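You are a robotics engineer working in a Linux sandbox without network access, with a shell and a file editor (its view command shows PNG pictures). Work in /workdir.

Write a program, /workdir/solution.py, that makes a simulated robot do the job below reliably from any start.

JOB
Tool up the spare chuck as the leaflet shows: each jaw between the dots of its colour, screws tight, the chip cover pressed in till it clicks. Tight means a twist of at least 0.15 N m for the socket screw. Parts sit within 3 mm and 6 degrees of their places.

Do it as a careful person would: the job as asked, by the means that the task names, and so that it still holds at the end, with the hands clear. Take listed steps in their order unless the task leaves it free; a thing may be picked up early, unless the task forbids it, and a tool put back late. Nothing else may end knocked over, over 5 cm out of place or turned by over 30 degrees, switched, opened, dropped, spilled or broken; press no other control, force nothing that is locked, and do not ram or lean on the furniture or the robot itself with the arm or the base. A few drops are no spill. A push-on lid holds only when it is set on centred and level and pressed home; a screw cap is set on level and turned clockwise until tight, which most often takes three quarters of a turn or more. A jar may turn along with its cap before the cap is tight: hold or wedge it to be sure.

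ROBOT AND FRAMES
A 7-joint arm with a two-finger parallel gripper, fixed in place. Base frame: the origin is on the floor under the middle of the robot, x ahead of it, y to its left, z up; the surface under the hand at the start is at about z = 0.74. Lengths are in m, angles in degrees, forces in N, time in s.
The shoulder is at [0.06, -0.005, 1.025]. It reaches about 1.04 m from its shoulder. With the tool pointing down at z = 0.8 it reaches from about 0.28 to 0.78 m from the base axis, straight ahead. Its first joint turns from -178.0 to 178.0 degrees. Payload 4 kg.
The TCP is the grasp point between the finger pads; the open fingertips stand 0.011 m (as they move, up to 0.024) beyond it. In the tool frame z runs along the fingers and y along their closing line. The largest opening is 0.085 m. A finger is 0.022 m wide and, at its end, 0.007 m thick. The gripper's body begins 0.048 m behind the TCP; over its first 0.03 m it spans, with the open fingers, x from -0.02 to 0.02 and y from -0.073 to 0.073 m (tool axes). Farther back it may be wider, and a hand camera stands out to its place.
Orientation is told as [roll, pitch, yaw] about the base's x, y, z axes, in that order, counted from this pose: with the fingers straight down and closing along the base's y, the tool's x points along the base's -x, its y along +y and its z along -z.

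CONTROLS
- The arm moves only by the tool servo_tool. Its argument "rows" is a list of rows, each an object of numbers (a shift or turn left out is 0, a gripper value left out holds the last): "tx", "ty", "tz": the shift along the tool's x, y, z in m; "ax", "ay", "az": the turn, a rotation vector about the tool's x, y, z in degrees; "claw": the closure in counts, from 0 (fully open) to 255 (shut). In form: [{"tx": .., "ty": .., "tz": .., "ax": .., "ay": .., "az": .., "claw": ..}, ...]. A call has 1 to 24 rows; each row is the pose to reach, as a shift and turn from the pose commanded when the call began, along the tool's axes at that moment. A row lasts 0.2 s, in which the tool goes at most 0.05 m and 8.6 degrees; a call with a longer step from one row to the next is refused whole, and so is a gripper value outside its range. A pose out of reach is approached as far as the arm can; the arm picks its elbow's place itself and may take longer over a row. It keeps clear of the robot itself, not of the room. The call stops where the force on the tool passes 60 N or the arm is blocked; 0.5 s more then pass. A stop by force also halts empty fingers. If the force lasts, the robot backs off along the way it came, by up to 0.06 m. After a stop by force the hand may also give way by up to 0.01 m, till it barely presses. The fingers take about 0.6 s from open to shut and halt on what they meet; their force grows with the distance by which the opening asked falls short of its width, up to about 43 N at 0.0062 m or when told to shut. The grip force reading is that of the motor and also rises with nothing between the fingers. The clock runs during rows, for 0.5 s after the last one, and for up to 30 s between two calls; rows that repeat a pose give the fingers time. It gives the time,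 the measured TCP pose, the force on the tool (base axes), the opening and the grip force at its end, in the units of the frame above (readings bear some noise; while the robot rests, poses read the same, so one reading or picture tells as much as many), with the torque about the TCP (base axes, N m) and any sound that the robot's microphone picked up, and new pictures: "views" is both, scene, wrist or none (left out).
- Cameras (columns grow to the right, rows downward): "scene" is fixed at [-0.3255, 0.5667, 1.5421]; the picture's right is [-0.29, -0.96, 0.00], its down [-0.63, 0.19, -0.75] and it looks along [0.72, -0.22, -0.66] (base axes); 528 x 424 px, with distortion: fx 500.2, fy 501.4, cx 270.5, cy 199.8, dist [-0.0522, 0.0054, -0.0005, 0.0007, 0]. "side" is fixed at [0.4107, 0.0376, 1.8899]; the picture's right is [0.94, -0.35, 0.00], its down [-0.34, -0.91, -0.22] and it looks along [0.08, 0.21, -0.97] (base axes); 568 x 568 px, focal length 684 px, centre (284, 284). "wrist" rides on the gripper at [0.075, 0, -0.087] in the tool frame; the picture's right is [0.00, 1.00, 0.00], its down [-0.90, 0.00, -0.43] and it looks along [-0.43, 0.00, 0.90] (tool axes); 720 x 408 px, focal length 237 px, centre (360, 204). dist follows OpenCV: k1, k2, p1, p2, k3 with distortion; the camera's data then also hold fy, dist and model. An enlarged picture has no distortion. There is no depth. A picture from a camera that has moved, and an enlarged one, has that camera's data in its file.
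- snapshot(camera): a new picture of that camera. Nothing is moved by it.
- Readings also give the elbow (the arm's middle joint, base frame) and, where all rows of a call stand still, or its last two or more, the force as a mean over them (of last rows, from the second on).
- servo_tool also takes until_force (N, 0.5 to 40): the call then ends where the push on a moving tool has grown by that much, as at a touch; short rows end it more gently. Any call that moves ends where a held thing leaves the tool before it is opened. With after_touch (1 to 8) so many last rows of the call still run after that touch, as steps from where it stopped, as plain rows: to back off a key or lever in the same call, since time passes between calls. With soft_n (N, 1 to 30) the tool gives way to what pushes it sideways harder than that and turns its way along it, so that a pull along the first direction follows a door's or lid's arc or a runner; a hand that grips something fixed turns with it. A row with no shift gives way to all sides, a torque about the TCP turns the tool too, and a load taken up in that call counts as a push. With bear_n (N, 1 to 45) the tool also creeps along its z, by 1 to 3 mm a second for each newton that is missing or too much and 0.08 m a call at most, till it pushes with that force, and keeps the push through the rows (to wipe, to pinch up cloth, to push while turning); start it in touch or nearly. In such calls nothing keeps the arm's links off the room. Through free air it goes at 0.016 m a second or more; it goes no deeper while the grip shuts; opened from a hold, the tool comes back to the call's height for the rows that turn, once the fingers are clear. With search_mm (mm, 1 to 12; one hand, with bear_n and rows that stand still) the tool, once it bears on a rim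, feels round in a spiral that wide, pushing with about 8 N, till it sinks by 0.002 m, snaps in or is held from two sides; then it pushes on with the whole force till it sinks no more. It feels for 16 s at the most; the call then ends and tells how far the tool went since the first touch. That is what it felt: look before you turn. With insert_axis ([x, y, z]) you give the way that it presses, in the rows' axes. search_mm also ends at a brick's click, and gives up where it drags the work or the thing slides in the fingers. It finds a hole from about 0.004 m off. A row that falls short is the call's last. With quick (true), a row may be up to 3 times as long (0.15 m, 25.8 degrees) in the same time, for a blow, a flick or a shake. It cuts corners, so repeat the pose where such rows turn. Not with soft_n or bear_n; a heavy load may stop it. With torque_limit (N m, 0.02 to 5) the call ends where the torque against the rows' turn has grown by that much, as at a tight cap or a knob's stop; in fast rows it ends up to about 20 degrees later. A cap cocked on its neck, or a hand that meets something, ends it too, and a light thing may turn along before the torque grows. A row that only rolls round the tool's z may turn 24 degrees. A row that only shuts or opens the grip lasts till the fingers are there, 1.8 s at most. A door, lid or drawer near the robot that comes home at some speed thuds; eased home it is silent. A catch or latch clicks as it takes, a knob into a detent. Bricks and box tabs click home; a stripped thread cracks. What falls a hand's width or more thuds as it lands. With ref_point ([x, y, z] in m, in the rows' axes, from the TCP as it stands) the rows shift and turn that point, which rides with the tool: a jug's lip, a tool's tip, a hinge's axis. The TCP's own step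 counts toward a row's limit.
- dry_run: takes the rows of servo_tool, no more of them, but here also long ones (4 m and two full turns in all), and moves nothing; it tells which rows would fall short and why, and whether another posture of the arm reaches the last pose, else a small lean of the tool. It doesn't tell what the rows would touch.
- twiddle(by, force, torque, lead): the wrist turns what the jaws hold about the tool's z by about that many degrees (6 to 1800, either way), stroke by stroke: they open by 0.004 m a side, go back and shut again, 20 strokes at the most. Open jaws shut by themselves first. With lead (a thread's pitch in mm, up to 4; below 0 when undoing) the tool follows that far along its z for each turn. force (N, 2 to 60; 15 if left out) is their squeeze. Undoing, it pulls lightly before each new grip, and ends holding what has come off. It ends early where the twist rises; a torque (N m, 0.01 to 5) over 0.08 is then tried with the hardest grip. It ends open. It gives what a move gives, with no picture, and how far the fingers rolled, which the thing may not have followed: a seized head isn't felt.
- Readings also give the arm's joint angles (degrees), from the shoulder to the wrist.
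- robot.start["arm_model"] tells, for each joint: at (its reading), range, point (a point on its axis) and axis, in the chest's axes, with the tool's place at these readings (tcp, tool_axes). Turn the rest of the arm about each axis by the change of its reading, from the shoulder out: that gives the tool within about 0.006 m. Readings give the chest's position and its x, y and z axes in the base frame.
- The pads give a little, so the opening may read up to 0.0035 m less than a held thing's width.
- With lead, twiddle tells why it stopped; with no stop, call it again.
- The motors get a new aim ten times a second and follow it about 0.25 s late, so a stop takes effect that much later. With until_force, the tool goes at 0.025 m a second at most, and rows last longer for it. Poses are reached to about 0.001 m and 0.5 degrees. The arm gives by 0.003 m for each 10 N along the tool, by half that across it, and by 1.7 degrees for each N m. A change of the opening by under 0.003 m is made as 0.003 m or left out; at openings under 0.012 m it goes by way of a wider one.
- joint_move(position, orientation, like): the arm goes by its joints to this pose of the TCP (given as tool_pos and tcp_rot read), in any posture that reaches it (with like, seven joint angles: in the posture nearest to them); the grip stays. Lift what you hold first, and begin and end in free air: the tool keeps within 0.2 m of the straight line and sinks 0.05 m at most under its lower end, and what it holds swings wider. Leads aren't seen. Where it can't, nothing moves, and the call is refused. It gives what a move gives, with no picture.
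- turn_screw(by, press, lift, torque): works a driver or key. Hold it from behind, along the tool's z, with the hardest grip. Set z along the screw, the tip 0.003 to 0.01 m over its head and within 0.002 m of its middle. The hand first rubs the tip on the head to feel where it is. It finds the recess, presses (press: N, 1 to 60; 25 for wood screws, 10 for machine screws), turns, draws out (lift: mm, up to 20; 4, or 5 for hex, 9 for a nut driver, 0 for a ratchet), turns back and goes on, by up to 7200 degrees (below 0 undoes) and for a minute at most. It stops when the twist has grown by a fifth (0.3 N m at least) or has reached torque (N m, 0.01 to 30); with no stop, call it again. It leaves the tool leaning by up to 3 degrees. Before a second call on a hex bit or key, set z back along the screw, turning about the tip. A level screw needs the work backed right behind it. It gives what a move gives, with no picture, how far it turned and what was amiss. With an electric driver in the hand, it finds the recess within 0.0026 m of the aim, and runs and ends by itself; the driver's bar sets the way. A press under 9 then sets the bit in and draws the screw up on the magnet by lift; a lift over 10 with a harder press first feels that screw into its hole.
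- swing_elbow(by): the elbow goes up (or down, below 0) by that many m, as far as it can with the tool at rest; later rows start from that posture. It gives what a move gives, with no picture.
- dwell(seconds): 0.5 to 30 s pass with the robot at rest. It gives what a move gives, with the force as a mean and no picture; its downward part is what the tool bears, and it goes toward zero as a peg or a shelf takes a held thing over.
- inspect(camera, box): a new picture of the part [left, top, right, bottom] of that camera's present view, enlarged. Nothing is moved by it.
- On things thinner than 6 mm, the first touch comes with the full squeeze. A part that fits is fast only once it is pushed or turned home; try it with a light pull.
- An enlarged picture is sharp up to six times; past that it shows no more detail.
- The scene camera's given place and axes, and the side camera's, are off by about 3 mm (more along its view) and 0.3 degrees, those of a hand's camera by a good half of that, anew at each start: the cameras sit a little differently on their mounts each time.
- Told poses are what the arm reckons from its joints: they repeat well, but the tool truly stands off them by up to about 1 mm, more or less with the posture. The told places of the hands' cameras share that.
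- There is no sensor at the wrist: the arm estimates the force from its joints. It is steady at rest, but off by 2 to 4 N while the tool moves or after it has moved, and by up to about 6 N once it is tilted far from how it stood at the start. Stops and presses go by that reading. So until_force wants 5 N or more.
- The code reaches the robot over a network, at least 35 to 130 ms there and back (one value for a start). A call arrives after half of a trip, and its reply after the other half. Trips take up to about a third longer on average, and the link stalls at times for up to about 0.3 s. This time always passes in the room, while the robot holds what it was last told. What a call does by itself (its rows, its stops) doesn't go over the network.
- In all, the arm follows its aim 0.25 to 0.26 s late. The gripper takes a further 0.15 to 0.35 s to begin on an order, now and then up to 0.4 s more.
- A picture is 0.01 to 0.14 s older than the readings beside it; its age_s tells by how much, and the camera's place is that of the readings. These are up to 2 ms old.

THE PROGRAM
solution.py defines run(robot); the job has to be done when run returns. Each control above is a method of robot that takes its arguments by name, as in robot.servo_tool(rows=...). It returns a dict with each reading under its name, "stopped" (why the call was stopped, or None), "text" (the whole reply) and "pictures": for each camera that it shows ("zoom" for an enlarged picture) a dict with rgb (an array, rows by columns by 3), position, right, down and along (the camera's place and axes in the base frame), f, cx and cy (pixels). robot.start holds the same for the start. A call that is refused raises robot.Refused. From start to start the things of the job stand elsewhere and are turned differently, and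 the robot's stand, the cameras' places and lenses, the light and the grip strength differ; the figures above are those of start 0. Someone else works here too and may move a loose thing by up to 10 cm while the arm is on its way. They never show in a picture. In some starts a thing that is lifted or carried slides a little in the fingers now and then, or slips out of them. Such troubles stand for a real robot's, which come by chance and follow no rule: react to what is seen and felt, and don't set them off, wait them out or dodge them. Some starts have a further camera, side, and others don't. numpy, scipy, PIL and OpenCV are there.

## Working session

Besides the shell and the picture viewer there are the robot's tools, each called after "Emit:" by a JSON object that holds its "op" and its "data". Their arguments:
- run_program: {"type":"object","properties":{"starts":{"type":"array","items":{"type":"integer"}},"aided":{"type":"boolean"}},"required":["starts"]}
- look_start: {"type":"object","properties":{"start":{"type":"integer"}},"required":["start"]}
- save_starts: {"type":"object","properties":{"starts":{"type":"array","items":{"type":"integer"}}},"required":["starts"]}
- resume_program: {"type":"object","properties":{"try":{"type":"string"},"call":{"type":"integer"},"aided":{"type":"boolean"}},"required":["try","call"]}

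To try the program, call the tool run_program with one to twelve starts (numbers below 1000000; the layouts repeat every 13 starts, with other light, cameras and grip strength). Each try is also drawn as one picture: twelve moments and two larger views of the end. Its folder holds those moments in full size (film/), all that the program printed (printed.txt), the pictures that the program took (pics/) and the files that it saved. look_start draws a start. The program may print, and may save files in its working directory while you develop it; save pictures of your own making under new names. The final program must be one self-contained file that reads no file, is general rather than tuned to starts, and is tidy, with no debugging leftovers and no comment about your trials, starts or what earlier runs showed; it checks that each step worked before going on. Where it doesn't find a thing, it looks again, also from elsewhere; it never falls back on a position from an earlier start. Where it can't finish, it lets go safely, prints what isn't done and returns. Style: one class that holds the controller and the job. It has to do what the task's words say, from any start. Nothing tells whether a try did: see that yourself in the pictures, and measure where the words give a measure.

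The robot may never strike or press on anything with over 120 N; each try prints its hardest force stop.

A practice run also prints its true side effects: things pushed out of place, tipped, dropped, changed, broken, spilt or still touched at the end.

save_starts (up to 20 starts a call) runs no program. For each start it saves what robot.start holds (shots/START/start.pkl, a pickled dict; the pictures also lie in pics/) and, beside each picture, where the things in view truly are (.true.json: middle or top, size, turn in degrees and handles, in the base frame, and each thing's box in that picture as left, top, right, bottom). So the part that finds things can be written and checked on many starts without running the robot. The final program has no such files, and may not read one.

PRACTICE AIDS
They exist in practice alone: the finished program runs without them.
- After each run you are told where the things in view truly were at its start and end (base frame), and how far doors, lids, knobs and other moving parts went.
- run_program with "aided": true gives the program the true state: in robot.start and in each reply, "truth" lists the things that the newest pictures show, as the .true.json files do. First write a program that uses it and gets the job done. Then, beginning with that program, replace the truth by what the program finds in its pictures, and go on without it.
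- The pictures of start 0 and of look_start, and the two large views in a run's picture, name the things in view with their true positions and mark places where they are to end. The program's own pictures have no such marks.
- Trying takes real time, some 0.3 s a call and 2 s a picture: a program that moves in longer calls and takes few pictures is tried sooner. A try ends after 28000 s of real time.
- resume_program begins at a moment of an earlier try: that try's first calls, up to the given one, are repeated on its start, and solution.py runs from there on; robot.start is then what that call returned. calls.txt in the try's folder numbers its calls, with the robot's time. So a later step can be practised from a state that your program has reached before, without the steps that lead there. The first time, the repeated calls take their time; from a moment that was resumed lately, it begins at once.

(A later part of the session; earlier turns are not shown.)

Emit:
{"op": "run_program", "data": {"starts": [800,801,802,803,804,805,806,807,808,809,810,811], "aided": false}}

```text
start 800: the program ran to its end; ended at 1169 s after 700 calls; force stops 0; side effects: none; picture: runs/053_start800/film.png
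truly, at the start (base frame, m): jaw key middle [0.32, 0.24, 0.748], turned -131.0 degrees; top jaw middle [0.624, 0.397, 0.758], turned 6.0 degrees; stop post middle [0.594, 0.006, 0.765], turned 166.0 degrees; jaw key middle [0.503, 0.493, 0.748], turned 86.0 degrees; top jaw middle [0.478, 0.342, 0.758], turned -149.0 degrees; stop post middle [0.873, 0.184, 0.765], turned 17.0 degrees; jaw key middle [0.408, 0.408, 0.748], turned -9.0 degrees; top jaw middle [0.39, 0.466, 0.758], turned 66.0 degrees; stop post middle [0.566, 0.067, 0.765], turned -120.0 degrees; socket screw middle [0.511, 0.066, 0.745], turned -121.0 degrees; socket screw middle [0.687, -0.091, 0.762], turned -40.0 degrees; socket screw middle [0.727, -0.124, 0.762], turned -40.0 degrees; chip cover middle [0.56, 0.439, 0.755], turned -22.0 degrees
truly, at the end (base frame, m): jaw key middle [0.654, 0.181, 0.821], turned -75.0 degrees; top jaw middle [0.681, 0.256, 0.838], turned 45.0 degrees; stop post middle [0.701, 0.204, 0.823], turned -167.0 degrees; jaw key middle [0.672, 0.247, 0.821], turned 45.0 degrees; top jaw middle [0.592, 0.233, 0.838], turned 165.0 degrees; stop post middle [0.601, 0.177, 0.823], turned 31.0 degrees; jaw key middle [0.605, 0.23, 0.821], turned -15.0 degrees; top jaw middle [0.657, 0.168, 0.838], turned -74.0 degrees; stop post middle [0.628, 0.277, 0.823], turned -104.0 degrees; socket screw middle [0.58, 0.236, 0.829], turned 29.0 degrees; socket screw middle [0.69, 0.266, 0.829], turned -132.0 degrees; socket screw middle [0.661, 0.155, 0.829], turned -129.0 degrees; chip cover middle [0.644, 0.219, 0.817], turned -37.0 degrees; t-handle hex key middle [0.891, 0.058, 0.803], turned -53.0 degrees; leaflet middle [0.932, 0.334, 0.873], turned -44.0 degrees;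 hex key holder middle [0.891, 0.058, 0.76], turned -53.0 degrees
The chuck is tooled up.

start 801: the program ran to its end; ended at 926 s after 498 calls; force stops 0; side effects: none; picture: runs/053_start801/film.png
truly, at the start (base frame, m): jaw key middle [0.663, -0.09, 0.748], turned 62.0 degrees; top jaw middle [0.587, -0.005, 0.758], turned 27.0 degrees; stop post middle [0.483, -0.439, 0.765], turned -172.0 degrees; jaw key middle [0.731, -0.107, 0.748], turned 82.0 degrees; top jaw middle [0.667, 0.001, 0.758], turned -6.0 degrees; stop post middle [0.496, -0.533, 0.765], turned 114.0 degrees; jaw key middle [0.798, -0.145, 0.748], turned 124.0 degrees; top jaw middle [0.724, 0.085, 0.758], turned -157.0 degrees; stop post middle [0.526, -0.177, 0.765], turned 173.0 degrees; socket screw middle [0.513, -0.352, 0.745], turned 176.0 degrees; socket screw middle [0.572, -0.453, 0.762], turned -91.0 degrees; socket screw middle [0.572, -0.505, 0.762], turned -91.0 degrees; chip cover middle [0.624, 0.078, 0.755], turned -61.0 degrees
truly, at the end (base frame, m): jaw key middle [0.64, -0.165, 0.821], turned 120.0 degrees; top jaw middle [0.713, -0.2, 0.838], turned 0.0 degrees; stop post middle [0.69, -0.252, 0.823], turned -142.0 degrees; jaw key middle [0.7, -0.2, 0.821], turned 0.0 degrees; top jaw middle [0.634, -0.154, 0.838], turned 120.0 degrees; stop post middle [0.6, -0.2, 0.823], turned 144.0 degrees; jaw key middle [0.64, -0.235, 0.821], turned 60.0 degrees; top jaw middle [0.633, -0.246, 0.838], turned -120.0 degrees; stop post middle [0.69, -0.148, 0.823], turned 172.0 degrees; socket screw middle [0.627, -0.143, 0.829], turned -29.0 degrees; socket screw middle [0.627, -0.257, 0.829], turned 172.0 degrees; socket screw middle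 [0.726, -0.2, 0.829], turned 157.0 degrees; chip cover middle [0.66, -0.2, 0.817], turned -91.0 degrees; t-handle hex key middle [0.737, -0.359, 0.803], turned -122.0 degrees; hex key holder middle [0.737, -0.359, 0.76], turned -122.0 degrees; chuck parts holder middle [0.602, -0.454, 0.75], turned -91.0 degrees
The chuck is tooled up.

start 802: the program ran to its end; ended at 1087 s after 658 calls; force stops 0; side effects: none; picture: runs/053_start802/film.png
truly, at the start (base frame, m): jaw key middle [0.481, 0.083, 0.748], turned -168.0 degrees; top jaw middle [0.463, 0.379, 0.758], turned 53.0 degrees; stop post middle [0.542, 0.047, 0.765], turned -176.0 degrees; jaw key middle [0.442, 0.252, 0.748], turned 78.0 degrees; top jaw middle [0.297, 0.375, 0.758], turned 51.0 degrees; stop post middle [0.583, 0.135, 0.765], turned 32.0 degrees; jaw key middle [0.365, 0.257, 0.748], turned 143.0 degrees; top jaw middle [0.345, 0.639, 0.758], turned -168.0 degrees; stop post middle [0.655, 0.173, 0.765], turned 51.0 degrees; socket screw middle [0.655, 0.063, 0.762], turned -35.0 degrees; socket screw middle [0.697, 0.033, 0.762], turned -35.0 degrees; socket screw middle [0.74, 0.004, 0.762], turned -35.0 degrees; chip cover middle [0.372, 0.468, 0.755], turned -131.0 degrees
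truly, at the end (base frame, m): jaw key middle [0.601, 0.318, 0.821], turned -135.0 degrees; top jaw middle [0.61, 0.327, 0.838], turned 45.0 degrees; stop post middle [0.557, 0.348, 0.823], turned -144.0 degrees; jaw key middle [0.534, 0.3, 0.821], turned -15.0 degrees; top jaw middle [0.522, 0.304, 0.838], turned 165.0 degrees; stop post middle [0.53, 0.247, 0.823], turned 47.0 degrees; jaw key middle [0.583, 0.251, 0.821], turned 105.0 degrees; top jaw middle [0.586, 0.239, 0.838], turned -75.0 degrees; stop post middle [0.631, 0.274, 0.823], turned 66.0 degrees; socket screw middle [0.619, 0.336, 0.829], turned -167.0 degrees; socket screw middle [0.509, 0.307, 0.829], turned -74.0 degrees; socket screw middle [0.59, 0.226, 0.829], turned -66.0 degrees; chip cover middle [0.573, 0.29, 0.817], turned -161.0 degrees; t-handle hex key middle [0.754, 0.204, 0.803], turned -32.0 degrees; hex key holder middle [0.754, 0.204, 0.76], turned -32.0 degrees; leaflet middle [0.758, 0.551, 0.873], turned -51.0 degrees
Not done: screw (yellow) is in, but was not felt to be tight

start 803: the program ran to its end; ended at 930 s after 494 calls; force stops 0; side effects: none; picture: runs/053_start803/film.png
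truly, at the start (base frame, m): jaw key middle [0.558, 0.025, 0.748], turned 45.0 degrees; top jaw middle [0.516, 0.245, 0.758], turned 48.0 degrees; stop post middle [0.716, -0.104, 0.765], turned 92.0 degrees; jaw key middle [0.319, 0.289, 0.748], turned 149.0 degrees; top jaw middle [0.405, 0.314, 0.758], turned -147.0 degrees; stop post middle [0.664, 0.104, 0.765], turned -94.0 degrees; jaw key middle [0.526, 0.352, 0.748], turned -163.0 degrees; top jaw middle [0.423, 0.571, 0.758], turned -35.0 degrees; stop post middle [0.601, 0.009, 0.765], turned -133.0 degrees; socket screw middle [0.526, 0.122, 0.745], turned -178.0 degrees; socket screw middle [0.743, -0.035, 0.762], turned -45.0 degrees; socket screw middle [0.779, -0.072, 0.762], turned -45.0 degrees; chip cover middle [0.511, 0.408, 0.755], turned -52.0 degrees
truly, at the end (base frame, m): jaw key middle [0.605, 0.229, 0.821], turned -15.0 degrees; top jaw middle [0.681, 0.257, 0.838], turned 45.0 degrees; stop post middle [0.628, 0.277, 0.823], turned 123.0 degrees; jaw key middle [0.672, 0.247, 0.821], turned 45.0 degrees; top jaw middle [0.592, 0.233, 0.838], turned 166.0 degrees; stop post middle [0.601, 0.177, 0.823], turned -78.0 degrees; jaw key middle [0.654, 0.18, 0.821], turned 105.0 degrees; top jaw middle [0.657, 0.168, 0.838], turned -75.0 degrees; stop post middle [0.701, 0.203, 0.823], turned -119.0 degrees; socket screw middle [0.58, 0.236, 0.829], turned 25.0 degrees; socket screw middle [0.69, 0.266, 0.829], turned -142.0 degrees; socket screw middle [0.661, 0.155, 0.829], turned -97.0 degrees; chip cover middle [0.644, 0.219, 0.817], turned -67.0 degrees; t-handle hex key middle [0.835, 0.181, 0.803], turned -16.0 degrees; hex key holder middle [0.835, 0.181, 0.76], turned -16.0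 degrees; chuck parts holder middle [0.764, -0.014, 0.75], turned -45.0 degrees
The chuck is tooled up.

start 804: the program ran to its end; ended at 1552 s after 981 calls; force stops 0; side effects: none; picture: runs/053_start804/film.png
truly, at the start (base frame, m): jaw key middle [0.424, 0.304, 0.748], turned 61.0 degrees; top jaw middle [0.419, 0.423, 0.758], turned 62.0 degrees; stop post middle [0.543, 0.476, 0.765], turned 150.0 degrees; jaw key middle [0.594, 0.453, 0.748], turned -68.0 degrees; top jaw middle [0.369, 0.496, 0.758], turned -146.0 degrees; stop post middle [0.557, 0.459, 0.748], turned 170.0 degrees; jaw key middle [0.33, 0.291, 0.748], turned 51.0 degrees; top jaw middle [0.26, 0.49, 0.758], turned 70.0 degrees; stop post middle [0.404, 0.235, 0.765], turned -172.0 degrees; socket screw middle [0.46, 0.14, 0.745], turned 127.0 degrees; socket screw middle [0.621, 0.082, 0.762], turned -46.0 degrees; socket screw middle [0.657, 0.045, 0.762], turned -46.0 degrees; chip cover middle [0.519, 0.562, 0.755], turned -53.0 degrees; chuck parts holder middle [0.643, 0.103, 0.75], turned -46.0 degrees; t-handle hex key middle [0.736, 0.252, 0.803], turned -66.0 degrees
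truly, at the end (base frame, m): jaw key middle [0.499, 0.336, 0.821], turned -15.0 degrees; top jaw middle [0.575, 0.362, 0.838], turned 45.0 degrees; stop post middle [0.522, 0.383, 0.823], turned 151.0 degrees; jaw key middle [0.548, 0.287, 0.821], turned -75.0 degrees; top jaw middle [0.486, 0.339, 0.838], turned 165.0 degrees; stop post middle [0.495, 0.283, 0.823], turned -123.0 degrees; jaw key middle [0.566, 0.353, 0.821], turned 45.0 degrees; top jaw middle [0.551, 0.274, 0.838], turned -74.0 degrees; stop post middle [0.595, 0.31, 0.823], turned -172.0 degrees; socket screw middle [0.474, 0.342, 0.829], turned 31.0 degrees; socket screw middle [0.584, 0.372, 0.829], turned -138.0 degrees; socket screw middle [0.555, 0.261, 0.829], turned 1.0 degrees; chip cover middle [0.537, 0.325, 0.817], turned -69.0 degrees; t-handle hex key middle [0.736, 0.252, 0.803], turned -66.0 degrees; hex key holder middle [0.736, 0.252, 0.76], turned -66.0 degrees; leaflet middle [0.779, 0.511, 0.873], turned -46.0 degrees
jaw (red): it slipped out of the fingers
jaw (yellow): it is no longer where it was
jaw (yellow): it slipped out of the fingers
screw (yellow): it slipped out of the fingers
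Not done: screw (red) is in, but was not felt to be tight

start 805: the program ran to its end; ended at 987 s after 535 calls; force stops 0; side effects: none; picture: runs/053_start805/film.png
truly, at the start (base frame, m): jaw key middle [0.287, 0.375, 0.748], turned -135.0 degrees; top jaw middle [0.396, 0.212, 0.758], turned 74.0 degrees; stop post middle [0.501, -0.022, 0.765], turned 61.0 degrees; jaw key middle [0.509, 0.035, 0.748], turned -75.0 degrees; top jaw middle [0.56, 0.351, 0.758], turned 77.0 degrees; stop post middle [0.729, 0.038, 0.765], turned 61.0 degrees; jaw key middle [0.26, 0.229, 0.748], turned -89.0 degrees; top jaw middle [0.351, 0.296, 0.758], turned -95.0 degrees; stop post middle [0.863, -0.164, 0.765], turned 42.0 degrees; socket screw middle [0.75, 0.083, 0.745], turned 43.0 degrees; socket screw middle [0.697, -0.099, 0.762], turned -46.0 degrees; socket screw middle [0.733, -0.136, 0.762], turned -46.0 degrees; chip cover middle [0.526, 0.274, 0.755], turned -48.0 degrees
truly, at the end (base frame, m): jaw key middle [0.618, 0.145, 0.821], turned 105.0 degrees; top jaw middle [0.646, 0.221, 0.838], turned 45.0 degrees; stop post middle [0.593, 0.242, 0.823], turned 90.0 degrees; jaw key middle [0.637, 0.212, 0.821], turned -135.0 degrees; top jaw middle [0.557, 0.197, 0.838], turned 166.0 degrees; stop post middle [0.666, 0.168, 0.823], turned 75.0 degrees; jaw key middle [0.57, 0.194, 0.821], turned 165.0 degrees; top jaw middle [0.622, 0.133, 0.838], turned -74.0 degrees; stop post middle [0.566, 0.141, 0.823], turned 87.0 degrees; socket screw middle [0.544, 0.201, 0.829], turned -8.0 degrees; socket screw middle [0.655, 0.23, 0.829], turned 160.0 degrees; socket screw middle [0.625, 0.12, 0.829], turned -112.0 degrees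; chip cover middle [0.608, 0.184, 0.817], turned -49.0 degrees; t-handle hex key middle [0.864, 0.04, 0.803], turned -34.0 degrees; hex key holder middle [0.864, 0.04, 0.76], turned -34.0 degrees; leaflet middle [0.795, 0.435, 0.873], turned -48.0 degrees
jaw (red): it slipped out of the fingers
The chuck is tooled up.

start 806: the program ran to its end; ended at 1511 s after 850 calls; force stops 0; side effects: none; picture: runs/053_start806/film.png
truly, at the start (base frame, m): jaw key middle [0.259, 0.334, 0.748], turned 35.0 degrees; top jaw middle [0.32, 0.439, 0.758], turned 67.0 degrees; stop post middle [0.772, 0.071, 0.765], turned -73.0 degrees; jaw key middle [0.532, 0.49, 0.748], turned 172.0 degrees; top jaw middle [0.337, 0.628, 0.758], turned 34.0 degrees; stop post middle [0.51, 0.042, 0.765], turned 150.0 degrees; jaw key middle [0.319, 0.309, 0.748], turned 139.0 degrees; top jaw middle [0.288, 0.73, 0.758], turned 172.0 degrees; stop post middle [0.622, -0.013, 0.765], turned -53.0 degrees; socket screw middle [0.395, 0.216, 0.745], turned 88.0 degrees; socket screw middle [0.484, 0.232, 0.745], turned -83.0 degrees; socket screw middle [0.626, 0.057, 0.762], turned -45.0 degrees; chip cover middle [0.443, 0.562, 0.755], turned -66.0 degrees; chuck parts holder middle [0.611, 0.115, 0.75], turned -45.0 degrees; t-handle hex key middle [0.698, 0.268, 0.803], turned -26.0 degrees
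truly, at the end (base frame, m): jaw key middle [0.512, 0.322, 0.821], turned -75.0 degrees; top jaw middle [0.539, 0.398, 0.838], turned 45.0 degrees; stop post middle [0.46, 0.318, 0.823], turned -27.0 degrees; jaw key middle [0.463, 0.371, 0.821], turned 165.0 degrees; top jaw middle [0.451, 0.374, 0.838], turned 165.0 degrees; stop post middle [0.487, 0.419, 0.823], turned -165.0 degrees; jaw key middle [0.53, 0.389, 0.821], turned 45.0 degrees; top jaw middle [0.516, 0.309, 0.838], turned -75.0 degrees; stop post middle [0.56, 0.345, 0.823], turned -24.0 degrees; socket screw middle [0.438, 0.378, 0.829], turned 41.0 degrees; socket screw middle [0.549, 0.407, 0.829], turned 121.0 degrees; socket screw middle [0.519, 0.297, 0.829], turned 61.0 degrees; chip cover middle [0.502, 0.361, 0.817], turned -66.0 degrees; t-handle hex key middle [0.698, 0.268, 0.803], turned -26.0 degrees; hex key holder middle [0.698, 0.268, 0.76], turned -26.0 degrees; leaflet middle [0.631, 0.598, 0.873], turned -42.0 degrees
screw (red): it slipped out of the fingers
screw (yellow): it slipped out of the fingers
The chuck is tooled up.

start 807: the program ran to its end; ended at 970 s after 535 calls; force stops 0; side effects: none; picture: runs/053_start807/film.png
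truly, at the start (base frame, m): jaw key middle [0.322, -0.184, 0.748], turned 43.0 degrees; top jaw middle [0.525, -0.038, 0.758], turned -11.0 degrees; stop post middle [0.603, -0.196, 0.765], turned -23.0 degrees; jaw key middle [0.534, 0.192, 0.748], turned -49.0 degrees; top jaw middle [0.441, -0.055, 0.758], turned -13.0 degrees; stop post middle [0.336, -0.51, 0.765], turned -102.0 degrees; jaw key middle [0.724, -0.001, 0.748], turned -108.0 degrees; top jaw middle [0.587, 0.063, 0.758], turned 83.0 degrees; stop post middle [0.311, -0.303, 0.765], turned -164.0 degrees; socket screw middle [0.464, -0.384, 0.745], turned 74.0 degrees; socket screw middle [0.414, -0.527, 0.762], turned -94.0 degrees; socket screw middle [0.41, -0.579, 0.762], turned -94.0 degrees; chip cover middle [0.607, -0.116, 0.755], turned -99.0 degrees; t-handle hex key middle [0.598, -0.421, 0.803], turned -82.0 degrees; chuck parts holder middle [0.443, -0.529, 0.75], turned -94.0 degrees; hex key holder middle [0.598, -0.421, 0.76], turned -82.0 degrees
truly, at the end (base frame, m): jaw key middle [0.49, -0.215, 0.821], turned 120.0 degrees; top jaw middle [0.563, -0.25, 0.838], turned 0.0 degrees; stop post middle [0.45, -0.25, 0.823], turned -39.0 degrees; jaw key middle [0.49, -0.285, 0.821], turned -120.0 degrees; top jaw middle [0.484, -0.204, 0.838], turned 120.0 degrees; stop post middle [0.54, -0.198, 0.823], turned -57.0 degrees; jaw key middle [0.55, -0.25, 0.821], turned -180.0 degrees; top jaw middle [0.484, -0.296, 0.838], turned -120.0 degrees; stop post middle [0.54, -0.302, 0.823], turned -149.0 degrees; socket screw middle [0.477, -0.193, 0.829], turned -58.0 degrees; socket screw middle [0.477, -0.307, 0.829], turned 170.0 degrees; socket screw middle [0.576, -0.25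, 0.829], turned 154.0 degrees; chip cover middle [0.51, -0.25, 0.817], turned -113.0 degrees; t-handle hex key middle [0.598, -0.421, 0.803], turned -82.0 degrees; hex key holder middle [0.598, -0.421, 0.76], turned -82.0 degrees; leaflet middle [0.81, -0.343, 0.873], turned -78.0 degrees
The chuck is tooled up.

start 808: the program ran to its end; ended at 1068 s after 638 calls; force stops 0; side effects: none; picture: runs/053_start808/film.png
truly, at the start (base frame, m): jaw key middle [0.405, 0.533, 0.748], turned 53.0 degrees; top jaw middle [0.211, 0.401, 0.758], turned 6.0 degrees; stop post middle [0.468, 0.422, 0.765], turned -68.0 degrees; jaw key middle [0.048, 0.63, 0.748], turned 41.0 degrees; top jaw middle [0.244, 0.568, 0.758], turned 64.0 degrees; stop post middle [0.261, 0.28, 0.765], turned 114.0 degrees; jaw key middle [0.388, 0.599, 0.748], turned -91.0 degrees; top jaw middle [0.171, 0.678, 0.758], turned -56.0 degrees; stop post middle [0.613, 0.18, 0.765], turned 59.0 degrees; socket screw middle [0.365, 0.265, 0.745], turned 126.0 degrees; socket screw middle [0.449, 0.127, 0.762], turned -46.0 degrees; socket screw middle [0.485, 0.09, 0.762], turned -46.0 degrees; chip cover middle [0.302, 0.656, 0.755], turned -39.0 degrees
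truly, at the end (base frame, m): jaw key middle [0.371, 0.393, 0.821], turned 105.0 degrees; top jaw middle [0.398, 0.469, 0.838], turned 45.0 degrees; stop post middle [0.318, 0.389, 0.823], turned -54.0 degrees; jaw key middle [0.389, 0.46, 0.821], turned -135.0 degrees; top jaw middle [0.309, 0.445, 0.838], turned 165.0 degrees; stop post middle [0.419, 0.416, 0.823], turned 113.0 degrees; jaw key middle [0.322, 0.442, 0.821], turned -15.0 degrees; top jaw middle [0.374, 0.38, 0.838], turned -74.0 degrees; stop post middle [0.345, 0.489, 0.823], turned 94.0 degrees; socket screw middle [0.378, 0.368, 0.829], turned 169.0 degrees; socket screw middle [0.407, 0.478, 0.829], turned -151.0 degrees; socket screw middle [0.297, 0.448, 0.829], turned -154.0 degrees; chip cover middle [0.361, 0.431, 0.817], turned -55.0 degrees; t-handle hex key middle [0.555, 0.384, 0.803], turned -51.0 degrees; hex key holder middle [0.555, 0.384, 0.76], turned -51.0 degrees; leaflet middle [0.561, 0.652, 0.873], turned -45.0 degrees
jaw (red): it slipped out of the fingers
The chuck is tooled up.

start 809: the program ran to its end; ended at 1035 s after 579 calls; force stops 0; side effects: none; picture: runs/053_start809/film.png
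truly, at the start (base frame, m): jaw key middle [0.506, 0.49, 0.748], turned 124.0 degrees; top jaw middle [0.282, 0.43, 0.758], turned 65.0 degrees; stop post middle [0.687, -0.012, 0.765], turned 11.0 degrees; jaw key middle [0.334, 0.458, 0.748], turned 116.0 degrees; top jaw middle [0.27, 0.502, 0.758], turned 39.0 degrees; stop post middle [0.578, 0.046, 0.765], turned -7.0 degrees; jaw key middle [0.323, 0.307, 0.748], turned -28.0 degrees; top jaw middle [0.198, 0.543, 0.758], turned -102.0 degrees; stop post middle [0.595, -0.033, 0.765], turned 122.0 degrees; socket screw middle [0.449, 0.189, 0.745], turned 82.0 degrees; socket screw middle [0.607, 0.112, 0.762], turned -51.0 degrees; socket screw middle [0.64, 0.072, 0.762], turned -51.0 degrees; chip cover middle [0.436, 0.528, 0.755], turned -46.0 degrees
truly, at the end (base frame, m): jaw key middle [0.512, 0.322, 0.821], turned 105.0 degrees; top jaw middle [0.539, 0.398, 0.838], turned 46.0 degrees; stop post middle [0.487, 0.419, 0.823], turned 58.0 degrees; jaw key middle [0.463, 0.371, 0.821], turned 165.0 degrees; top jaw middle [0.451, 0.374, 0.838], turned 165.0 degrees; stop post middle [0.46, 0.318, 0.823], turned 24.0 degrees; jaw key middle [0.53, 0.389, 0.821], turned -135.0 degrees; top jaw middle [0.516, 0.31, 0.838], turned -75.0 degrees; stop post middle [0.56, 0.345, 0.823], turned 168.0 degrees; socket screw middle [0.438, 0.378, 0.829], turned 26.0 degrees; socket screw middle [0.549, 0.407, 0.829], turned -174.0 degrees; socket screw middle [0.519, 0.297, 0.829], turned -146.0 degrees; chip cover middle [0.502, 0.361, 0.817], turned -62.0 degrees; t-handle hex key middle [0.73, 0.323, 0.803], turned -43.0 degrees; hex key holder middle [0.73, 0.323, 0.76], turned -43.0 degrees;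 leaflet middle [0.612, 0.646, 0.873], turned -62.0 degrees
The chuck is tooled up.

start 810: the program ran to its end; ended at 1082 s after 624 calls; force stops 0; side effects: none; picture: runs/053_start810/film.png
truly, at the start (base frame, m): jaw key middle [0.333, 0.072, 0.748], turned -44.0 degrees; top jaw middle [0.456, -0.055, 0.758], turned -34.0 degrees; stop post middle [0.347, -0.147, 0.765], turned 144.0 degrees; jaw key middle [0.396, -0.046, 0.748], turned 6.0 degrees; top jaw middle [0.426, 0.032, 0.758], turned -1.0 degrees; stop post middle [0.351, -0.462, 0.765], turned 127.0 degrees; jaw key middle [0.561, 0.141, 0.748], turned 160.0 degrees; top jaw middle [0.616, 0.143, 0.758], turned 26.0 degrees; stop post middle [0.431, -0.566, 0.765], turned 37.0 degrees; socket screw middle [0.423, -0.35, 0.762], turned -92.0 degrees; socket screw middle [0.421, -0.402, 0.762], turned -92.0 degrees; socket screw middle [0.419, -0.454, 0.762], turned -92.0 degrees; chip cover middle [0.586, 0.029, 0.755], turned -43.0 degrees; t-handle hex key middle [0.606, -0.356, 0.803], turned -76.0 degrees; chuck parts holder middle [0.451, -0.403, 0.75], turned -92.0 degrees; hex key holder middle [0.606, -0.356, 0.76], turned -76.0 degrees
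truly, at the end (base frame, m): jaw key middle [0.49, -0.165, 0.821], turned -60.0 degrees; top jaw middle [0.563, -0.2, 0.838], turned 1.0 degrees; stop post middle [0.54, -0.252, 0.823], turned 143.0 degrees; jaw key middle [0.55, -0.2, 0.821], turned 0.0 degrees; top jaw middle [0.484, -0.154, 0.838], turned 120.0 degrees; stop post middle [0.54, -0.148, 0.823], turned 171.0 degrees; jaw key middle [0.49, -0.235, 0.821], turned 60.0 degrees; top jaw middle [0.484, -0.246, 0.838], turned -120.0 degrees; stop post middle [0.45, -0.2, 0.823], turned 66.0 degrees; socket screw middle [0.477, -0.257, 0.829], turned 161.0 degrees; socket screw middle [0.477, -0.143, 0.829], turned -180.0 degrees; socket screw middle [0.576, -0.2, 0.829], turned 165.0 degrees; chip cover middle [0.51, -0.2, 0.817], turned -74.0 degrees; t-handle hex key middle [0.606, -0.356, 0.803], turned -76.0 degrees; hex key holder middle [0.606, -0.356, 0.76], turned -76.0 degrees; leaflet middle [0.787, -0.256, 0.873], turned -95.0 degrees
The chuck is tooled up.

start 811: the program ran to its end; ended at 1240 s after 797 calls; force stops 0; side effects: none; picture: runs/053_start811/film.png
truly, at the start (base frame, m): jaw key middle [0.567, 0.568, 0.748], turned 2.0 degrees; top jaw middle [0.498, 0.47, 0.758], turned 47.0 degrees; stop post middle [0.491, 0.4, 0.765], turned -156.0 degrees; jaw key middle [0.576, 0.442, 0.748], turned 63.0 degrees; top jaw middle [0.358, 0.294, 0.758], turned -102.0 degrees; stop post middle [0.684, 0.334, 0.765], turned -52.0 degrees; jaw key middle [0.329, 0.369, 0.748], turned 137.0 degrees; top jaw middle [0.374, 0.623, 0.758], turned 83.0 degrees; stop post middle [0.7, 0.256, 0.765], turned -131.0 degrees; socket screw middle [0.59, 0.083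, 0.745], turned 153.0 degrees; socket screw middle [0.696, 0.023, 0.762], turned -56.0 degrees; socket screw middle [0.725, -0.02, 0.762], turned -56.0 degrees; chip cover middle [0.39, 0.419, 0.755], turned 179.0 degrees; t-handle hex key middle [0.779, 0.197, 0.803], turned -72.0 degrees
truly, at the end (base frame, m): jaw key middle [0.534, 0.3, 0.821], turned -15.0 degrees; top jaw middle [0.61, 0.327, 0.838], turned 45.0 degrees; stop post middle [0.557, 0.348, 0.823], turned -173.0 degrees; jaw key middle [0.601, 0.318, 0.821], turned 45.0 degrees; top jaw middle [0.522, 0.303, 0.838], turned 165.0 degrees; stop post middle [0.53, 0.247, 0.823], turned -53.0 degrees; jaw key middle [0.583, 0.251, 0.821], turned 105.0 degrees; top jaw middle [0.586, 0.239, 0.838], turned -75.0 degrees; stop post middle [0.631, 0.274, 0.823], turned -131.0 degrees; socket screw middle [0.509, 0.307, 0.829], turned 26.0 degrees; socket screw middle [0.619, 0.336, 0.829], turned -130.0 degrees; socket screw middle [0.59, 0.226, 0.829], turned -145.0 degrees; chip cover middle [0.573, 0.29, 0.817], turned 164.0 degrees; t-handle hex key middle [0.779, 0.197, 0.803], turned -72.0 degrees; hex key holder middle [0.779, 0.197, 0.76], turned -72.0 degrees; leaflet middle [0.795, 0.532, 0.873], turned -47.0 degrees
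The chuck is tooled up.
```

```bash
cd /workdir; ls runs/053_start802 runs/053_start802/film; sed -n 300,320p runs/053_start802/calls.txt | cut -c1-300; cat tw3.py | head -40; ls runs | grep -E "^03[4-8]|^04"
```

```text
runs/053_start802:
calls.txt
film
film.png
pics
printed.txt
solution.py

runs/053_start802/film:
00_0s.png
01_39s.png
02_82s.png
03_117s.png
04_165s.png
05_239s.png
06_346s.png
07_488s.png
08_680s.png
09_794s.png
10_935s.png
11_1087s.png
300 574.9 s servo_tool
301 575.6 s servo_tool
302 576.4 s servo_tool
303 577.1 s servo_tool
304 578.8 s servo_tool
305 580.2 s servo_tool
306 580.9 s servo_tool
307 581.6 s servo_tool
308 582.4 s servo_tool
309 584.2 s servo_tool
310 585.5 s servo_tool
311 586.3 s servo_tool
312 587.0 s servo_tool
313 587.8 s servo_tool
314 589.6 s servo_tool
315 590.9 s servo_tool
316 591.8 s servo_tool
317 592.5 s servo_tool
318 593.2 s servo_tool
319 594.4 s servo_tool
320 595.8 s servo_tool
import sys,glob,re,numpy as np
rows=[]
for d in sorted(sum((glob.glob(f'/workdir/runs/{a}*') for a in sys.argv[1:]),[])):
    T={int(l.split()[0]):l for l in open(d+'/trace.txt')}
    f=lambda n,k: float(re.search(' '+k+r' ([-\d.]+)',T[n]).group(1))
    G={}; name=None
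    for l in open(d+'/out.txt'):
        if '> tighten' in l: name=l.split('(')[1][:3]
        if '< twist' in l:
            n=int(l.split()[0]); G.setdefault(name,[]).append((n,float(l.split()[4])))
    for name,R in G.items():
        try:
            S=[range(n-29+5*k,n-24+5*k) for n,_ in R for k in range(6)]
            n0=R[0][0]-30
            free=[f(m,'Tz') for m in range(n0-13,n0-2)]
            assert all("'rows': 2" in T[m] for m in range(n0-13,n0))
        except Exception as e: continue
        tz=np.array([[f(m,'Tz') for m in s] for s in S])
        rows.append((f(R[0][0],'g'),np.mean(free),tz[:,0].mean(),np.std(free),tz[:,0].std(),*tz[:,1:].mean(0)))
        print(d[-3:],name,'g%.0f free %.3f idle %.3f sd %.2f %.2f'%rows[-1][:5],np.round(rows[-1][5:],2),len(S))
r=np.array(rows); print(r.mean(0).round(3), 'free-idle',(r[:,1]-r[:,2]).mean(),(r[:,1]-r[:,2]).std(),len(r))
034_start710
034_start711
034_start712
034_start713
034_start714
034_start715
034_start716
034_start717
034_start718
034_start719
034_start720
034_start721
035_start719
036_start719
037_start719
038_start730
038_start731
038_start732
038_start733
038_start734
038_start735
038_start736
038_start737
038_start738
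038_start739
041_start741
042_start741
043_start741
044_start741
045_start741
```

```bash
cd /workdir && for f in k1.py k2.py k3.py h1.py h2.py h3.py h4.py; do echo "== $f"; head -c 2500 $f; done; sed -n 120,191p src/z_dev.py
```

```text
== k1.py
def T(name):
    return [(t['centre'], t['yaw'], t.get('tilt'), t.get('foot_top_z')[0]) for t in job.robot.truth if name in t['name']]
at = pose((0.6058, -0.3562, job.bench), yaw=-76)
c = apply(at, (0, 0, 0.111))
job.fixtures = [(f, a) for f, a in job.fixtures if f is not HEX_KEY]
tools = [at @ pose((0, 0, 0.111), yaw=yaw) @ pose(pitch=180 - 14) @ pose((0, 0, 0.011 - fingertip(0.018))) for yaw in (0, 180)]
tool = min(tools, key=lambda t: abs(job.joints(t)[0][0, 6]))
job.go(shifted(tool, 0.07 * UP), 0.04)
job.look(c - 0.03 * UP, 0.05)
job.follow([tool], 0.01, until_force=12)
job.say('w', job.set_fingers(0))
hold = inv(job.tool) @ at
job.follow([shifted(job.tool, 0.05 * UP)], 0.01)
tip = apply(hold, (0, 0, 0.006))
job.look(apply(job.tool, tip), 0.03)
job.say(T('t-handle'))
job.follow([shifted(job.tool, 0.09 * UP)], 0.02)
for screw in [s for s in job.steps if s.form is SCREW][:2]:
    head = apply(screw.station, (0.066, 0, 0.036))
    goal = shifted(job.tool, head + 0.03 * UP - apply(job.tool, tip))
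    job.follow([shifted(goal, UP * max(0, (job.tool - goal)[2, 3])), goal], 0.025)
    job.align(shifted(goal, -0.027 * UP), tip)
    job.look(apply(job.tool, tip), 0.015)
    job.say(T('t-handle'), T('socket'), head, apply(job.tool, tip), tip)
    job.follow([shifted(job.tool, -0.009 * UP)], 0.002, until_force=5)
    job.say('touch', (apply(job.tool, tip) - head) * 1000, job.reply['wrist_force'])
    job.look(apply(job.tool, tip), 0.015)
    base, angle = shifted(job.tool, 0 * UP), 0
    def at_angle(a, dz=0):
        return pose(head + dz * UP, yaw=-a) @ pose(-head) @ base
    for a in range(8, 130, 8):
        r = job.send([at_angle(a, (job.tool - base)[2, 3])] * 3, bear_n=6, insert_axis=(-job.tool[2, :3]).tolist())
        job.look(apply(job.tool, tip), 0.015)
        job.say('a', a, (apply(job.tool, tip) - head) * 1000, r['wrist_force'], 'Tz', r['ft_torque'][2], r['opening'], [t[1] for t in T('socket')], T('t-handle'), r['stopped'])
        if r['ft_torque'][2] > 0.5:
            break
    job.follow([pose(head, yaw=4) @ pose(-head) @ job.tool])
    job.follow([shifted(job.tool, 0.04 * UP)], 0.005)
    job.follow([shifted(base, 0.04 * UP)])
== k2.py
def T(name):
    return [(t['centre'], t['yaw'], t.get('tilt'), t.get('foot_top_z')[0]) for t in job.robot.truth if name in t['name']]
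at = pose((0.6058, -0.3562, job.bench), yaw=-76)
c = apply(at, (0, 0, 0.111))
job.fixtures = [(f, a) for f, a in job.fixtures if f is not HEX_KEY]
tools = [at @ pose((0, 0, 0.111), yaw=yaw) @ pose(pitch=180 - 12) @ pose((0, 0, 0.011 - fingertip(0.018))) for yaw in (0, 180)]
tool = min(tools, key=lambda t: abs(job.joints(t)[0][0, 6]))
job.go(shifted(tool, 0.07 * UP), 0.04)
job.follow([tool], 0.01, until_force=12)
job.say('w', job.set_fingers(0))
hold = inv(job.tool) @ at
job.follow([shifted(job.tool, 0.05 * UP)], 0.01)
tip = apply(hold, (0, 0, 0.006))
job.look(apply(job.tool, tip), 0.03)
job.follow([shifted(job.tool, 0.09 * UP)], 0.02)
for screw in [s for s in job.steps if s.form is SCREW]:
    head = apply(screw.station, (0.066, 0, 0.036))
    goal = shifted(job.tool, head + 0.03 * UP - apply(job.tool, tip))
    job.follow([shifted(goal, UP * max(0, (job.tool - goal)[2, 3])), goal], 0.025)
    job.align(shifted(goal, -0.027 * UP), tip)
    job.look(apply(job.tool, tip), 0.015)
    job.follow([shifted(job.tool, -0.009 * UP)], 0.002, until_force=5)
    base = job.tool
    def at_angle(a, dz=0):
        return pose(head + dz * UP, yaw=-a) @ pose(-head) @ base
    def yaw():
        job.look(apply(job.tool, tip), 0.015)
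        return [t[1] for t in T('socket') if norm(np.array(t[0][:2]) - head[:2]) < 0.01], T('t-handle')[0][1]
    for a in range(0, 130, 4):
        r = job.send([at_angle(a, (job.tool - base)[2, 3])] * 3, bear_n=6, insert_axis=(-job.tool[2, :3]).tolist())
        job.say('seek', a, (apply(job.tool, tip) - head) * 1000, r['wrist_force'], 'Tz', r['ft_torque'][2])
        if (apply(job.tool, tip) - head)[2] < -0.003:
            break
    dz = -0.004 - (apply(base, tip) - head)[2]
    job.send([at_angle(a, dz)] * 2)
    def step(a, tag, pic):
        r = job.send([at_angle(a, dz)], start=job.commanded)
        tz = r['ft_torque'][2] + np.cross(job.tool[:3, 3] - head, r['wrist_force'])[2]
        job.say('DATA', screw.name[7:10], tag, a, '%.2f' % wrapped(heading(base[:3, 1]) - job.yaw() - 90), '%.3f' % tz, r['opening'], yaw() if pic else '')
        return tz
    for k in range(8):
        step(a + k % 2 - 1, 'idle', k == 0)
    last = []
    for k in range(70):
        a += 0.7
        last.append(step(a, 'up', k % 3 == 0))
        if np.mean(last[-6:]) > 0.6:
            break
    for k in range(10):
        a -=== k3.py
import re,numpy as np,sys,glob,cv2
L=open(glob.glob(f'runs/{sys.argv[1]}*')[0]+'/out.txt').read().split('\n')
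for l in L:
    if 'seek' in l: print(l[:110])
D={}
for l in L:
    if 'DATA' in l:
        p=l.split(); m=re.search(r'\(\[([-\d.]+)\], ([-\d.]+)',l)
        D.setdefault(p[3],[]).append((p[4],float(p[5]),float(p[6]),float(p[7]),float(p[8]),float(m[1]) if m else np.nan,float(m[2]) if m else np.nan))
im=np.full((900,1400,3),255,np.uint8)
for j,(n,R) in enumerate(D.items()):
    y0=300*j+190
    for t in (-.4,-.2,0,.2,.4,.6): cv2.line(im,(0,int(y0-t*220)),(1400,int(y0-t*220)),(200,200,200) if t else (0,0,0))
    for i,r in enumerate(R):
        x=20+i*8; cv2.circle(im,(x,int(y0-r[3]*220)),3,dict(idle=(0,150,0),up=(0,0,255),back=(255,0,0),again=(0,128,255),off=(0,0,0))[r[0]],-1)
        if r[5]==r[5]: cv2.putText(im,'%d'%r[5],(x-12,y0+70+(i//3%2)*14),0,.38,(0,0,0))
    print(n,'idle',np.mean([r[3] for r in R if r[0]=='idle']))
cv2.imwrite('pics/x.png',im)
== h1.py
from off import *
import glob
np.set_printoptions(precision=1,suppress=True,linewidth=200)
TN={'jaw key':'jaw key','screw':'socket screw','stop post':'stop post','chip cover':'chip cover'}
rows=[]
for d in sorted(glob.glob('runs/017_start*')):
    last=None; keep=[]
    for e in records(d+'/views.pkl'):
        if 'measure_hold' in e['who'] and e['state']['held']:
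            keep.append(e)
            h=e['state']['held']; form=globals()[h['form']]
            at=e['tool']@h['hold']; c=apply(at,form.middle)
            T=[t for t in e['truth'] if TN.get(h['kind'],'jaw') in t['name']]
            if not T: print('no truth',d,e['n']); continue
            t=min(T,key=lambda t:norm(np.array(t['centre'])-c))
            err=(np.array(t['centre'])-c)*1000
            first=last is None or not np.allclose(last,h['at']); last=h['at']
            if first and (norm(err)>1.6 or lean(e['tool'])>25): print(d[-7:],e['n'],h['kind'],e['who'][-3],'tilt %.0f'%lean(e['tool']),'camdown' if e['tool'][2,0]<0 else 'camup','err world',err,'tool',e['tool'][:3,:3].T@err,'lean est %.1f true %.1f'%(lean(at),t['tilt']))
    pickle.dump(keep,open('/tmp/hold_%s.pkl'%d.split('start')[1],'wb'))
== h2.py
from off import *
np.set_printoptions(precision=1,suppress=True,linewidth=200)
run,a,b=sys.argv[1],int(sys.argv[2]),int(sys.argv[3])
for e in records(f'runs/{run}/views.pkl'):
    if a<=e['n']<=b:
        h=e['state']['held']
        st=[s for s in e['state']['steps'] if not s['done']][0]
        print(e['n'],e['who'][-3:], 'seat',st['at'][:3,3]*1000)
        if h:
            form=globals()[h['form']]; at=e['tool']@h['hold']; print('   est centre',apply(at,form.middle)*1000,'tip',at[:3,3]*1000,'axis',at[:3,2]*57.3)
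        for t in e['truth']:
            if norm(np.array(t['centre'])[:2]-st['at'][:2,3])<0.03: print('   ',t['name'],np.array(t['centre'])*1000,t['yaw'],t['tilt'])
== h3.py
from off import *
import glob
np.set_printoptions(precision=1,suppress=True,linewidth=200)
TN={'jaw key':'jaw key','screw':'socket screw','stop post':'stop post','chip cover':'chip cover'}
LAT=float(sys.argv[1]); M=float(sys.argv[2]); tot=[]
for f in sorted(glob.glob('/tmp/hold_*.pkl')):
    last=None
    for e in pickle.load(open(f,'rb')):
        part=e['state']['held']
        first=last is None or not np.allclose(last,part['at']); last=part['at']
        if not first: continue
        s=restore(e['state']); s.tool=e['tool']; v=vw(s,e); part=s.held
        at=s.tool@part.hold; c=apply(at,part.form.middle)
        T=[t for t in e['truth'] if TN.get(part.kind,'jaw') in t['name']]
        t=min(T,key=lambda t:norm(np.array(t['centre'])-c)); tc=np.array(t['centre'])
        blockers=s.obstacles(loose=False)
        down=-(UP+at[:3,:3]@part.at[2,:3]); d=down@s.tool[:3,:3]
        axes=s.tool@pose(apply(part.hold,part.spot),pitch=np.degrees(np.arctan2(d[0],d[2])))
        fits=[]
        for slide in (0,.0025,.005):
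            sh=slide*axes[:3,2]
            fits.append(s.fit([v],part.form,shifted(at,sh),(LAT,.3,1 if slide else .6,.5,1.5,.5),shifted(axes,sh),blockers))
        errs=[norm(apply(a,part.form.middle)-tc)*1000 for a,_ in fits]; sh=[x for _,x in fits]
        k=int(np.argmax(np.array(sh)-[0,M,1.5*M]))
        lat=norm((apply(fits[k][0],part.form.middle)-tc)[:2])*1000
        tot.append((norm(c-tc)*1000,errs[k],norm((c-tc)[:2])*1000,lat))
        if errs[k]>min(errs)+.8 or norm(c-tc)>.002 or lat>1.6: print(f[10:-4],e['n'],part.kind,'tilt %d'%lean(s.tool),'prior %.1f'%(norm(c-tc)*1000),'err',np.array(errs),'share',(np.array(sh)*100).round(),'pick',k,'lat %.1f'%lat,'BAD' if errs[k]>min(errs)+.8 else '')
print(np.round(np.sqrt(np.mean(np.square(tot),0))*10),len(tot))
== h4.py
from off import *
ims=[]
for a in sys.argv[1:]:
    st,n=a.split(':')
    e=[e for e in pickle.load(open(f'/tmp/hold_{st}.pkl','rb')) if e['n']==int(n)][0]
    s=restore(e['state']); s.tool=e['tool']; v=vw(s,e); part=s.held; at=s.tool@part.hold
    raw=((v.rgb[...,::-1]/255.)**.6*255).astype(np.uint8)
    im=raw.copy()
    for u,w in s.project(v,s.outline(v,part.form,at,s.obstacles(loose=False))[0]): cv2.circle(im,(int(u*16),int(w*16)),14,(0,255,0),-1,cv2.LINE_AA,4)
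    h,w=im.shape[:2]; c=slice(w//2-110,w//2+110)
    ims.append(np.hstack([raw[:,c],im[:,c]])); cv2.putText(ims[-1],a,(5,20),0,.6,(0,255,255),1)
while len(ims)%3: ims.append(ims[0]*0)
cv2.imwrite('/tmp/m.png',np.vstack([np.hstack(ims[i:i+3]) for i in range(0,len(ims),3)]))

    def do(self, step):
        with open("states.pkl", "ab") as f:
            pickle.dump((self.robot.n, step.name, self.state()), f)
        return super().do(step)

    def colour_share(self, *a):
        share = super().colour_share(*a)
        self.say("colour %.2f" % share)
        return share

    if DEV.get("drops"):
        def insert(self, place):
            step = next(s for s in self.steps if not s.done)
            index = [s is step for s in self.steps].index(True)
            rng = np.random.default_rng([index, int(self.wood[2] * 1e4)])
            if self.on_chuck(place) and not hasattr(step, "dropped") and index in eval(DEV["drops"]):
                step.dropped = True
                part = self.held
                low = 0.028 + (0.03 if index > 4 else 0)
                at = shifted(place, self.chuck[:3, 3] + 0.075 * np.sqrt(rng.uniform(0.1, 1)) * along(rng.uniform(0, 360)) + low * UP - place[:3, 3])
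                self.go(at @ inv(part.hold))
                self.set_fingers(part.width + 0.012)
                self.miss(part, self.tool[:3, 3])
                self.held = None
                raise RuntimeError("dev drop")
            return super().insert(place)

    if DEV.get("notight"):
        def tighten(self, screw, *a):
            pass


def traced(name):
    inner = getattr(Dev, name)

    def outer(self, *a, **k):
        self.say(">", name, *[short(x) for x in a if not callable(x)][:3])
        self.depth += 1
        t0 = time.process_time()
        try:
            r = inner(self, *a, **k)
        except Exception as e:
            self.depth -= 1
            self.say("! FAIL", name, repr(e))
            raise
        self.depth -= 1
        if r is not None:
            self.say("<", name, short(r)[:900], "cpu %.1f" % (time.process_time() - t0))
        return r
    setattr(Dev, name, outer)


for _n in __TRACED__:
    if hasattr(Dev, _n):
        traced(_n)


def run(robot):
    real = sys.stdout
    sys.stdout = open("out.txt", "w", buffering=1)
    try:
        job = Dev(Spy(robot))
        if DEV.get("state"):
            job.restore(pickle.loads(DEV["state"]))
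        exec(DEV.get("code", "job.work()"), dict(globals(), job=job))
        print("END", job.robot.n, job.robot.t)
    except BaseException:
        traceback.print_exc(file=sys.stdout)
    sys.stdout = real
    lines = open("out.txt").read().split("\n")
    print("\n".join(l[:150] for l in lines if l and not l[:4].strip().isdigit())[-700:])
```

```bash
cd /workdir && grep -n "tighten" runs/034_start719/out.txt | head; grep -n "tighten" runs/052_start3059/out.txt | head -3; grep -n "tighten" runs/052_start745/out.txt | head -3; grep -h "torque" runs/02[2-4]*/trace.txt | head -5 | cut -c1-420; grep -h "torque_limit" runs/0*/trace.txt | grep -o "'torque_limit': [0-9.]*" | sort | uniq -c
```

```text
194: 203  299.5    > tighten screw (red)
233: 372  591.4    > tighten screw (yellow)
268: 508  844.8    > tighten screw (blue)
185: 196  285.0    > tighten screw (red)
218: 300  499.1    > tighten screw (yellow)
253: 436  749.9    > tighten screw (blue)
219: 222  328.2    > tighten screw (red)
250: 294  509.1    > tighten screw (yellow)
281: 368  695.5    > tighten screw (blue)
199 servo_tool {'rows': 7, 'torque_limit': 0.2} t 277.9 [0.5533 0.4084 0.8642] [  -0.1    0.3 -161.2] F [2.1, 3.6, -0.1] Tz -0.03 op 0.0127 g 25.6   q [ 45  54  12  55 -11  72 -15]
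201 servo_tool {'rows': 7, 'torque_limit': 0.2} t 282.4 [0.5525 0.4083 0.8647] [   0.     0.  -161.3] F [2.4, 0.7, -0.8] Tz -0.02 op 0.0127 g 25.8   q [ 33  55 -16  53  14  73 -28]
203 servo_tool {'rows': 7, 'torque_limit': 0.2} t 286.8 [0.5527 0.4085 0.8647] [  -0.1    0.2 -161.1] F [2.4, 0.5, -0.5] Tz -0.08 op 0.0127 g 25.5   q [ 23  62 -47  53  41  79 -41]
205 servo_tool {'rows': 7, 'torque_limit': 0.2} t 291.4 [0.5531 0.4081 0.8642] [  -0.2    0.4 -161.3] F [1.5, 0.3, -0.6] Tz -0.1 op 0.0127 g 25.8   q [ 22  63 -53  53  46  80 -43]
207 servo_tool {'rows': 7, 'torque_limit': 0.2} t 296.0 [0.5533 0.4086 0.8642] [   0.     0.2 -161.3] F [3.1, 1.6, -2.2] Tz -0.04 op 0.0127 g 26.5   q [ 21  64 -55  53  48  81 -44]
      7 'torque_limit': 0.04
      7 'torque_limit': 0.07
      9 'torque_limit': 0.1
      7 'torque_limit': 0.13
      9 'torque_limit': 0.15
    145 'torque_limit': 0.1875
      7 'torque_limit': 0.19
     37 'torque_limit': 0.2
      7 'torque_limit': 0.22
     42 'torque_limit': 0.25
      7 'torque_limit': 0.28
     23 'torque_limit': 0.3
     22 'torque_limit': 0.4
      1 'torque_limit': 0.6
```

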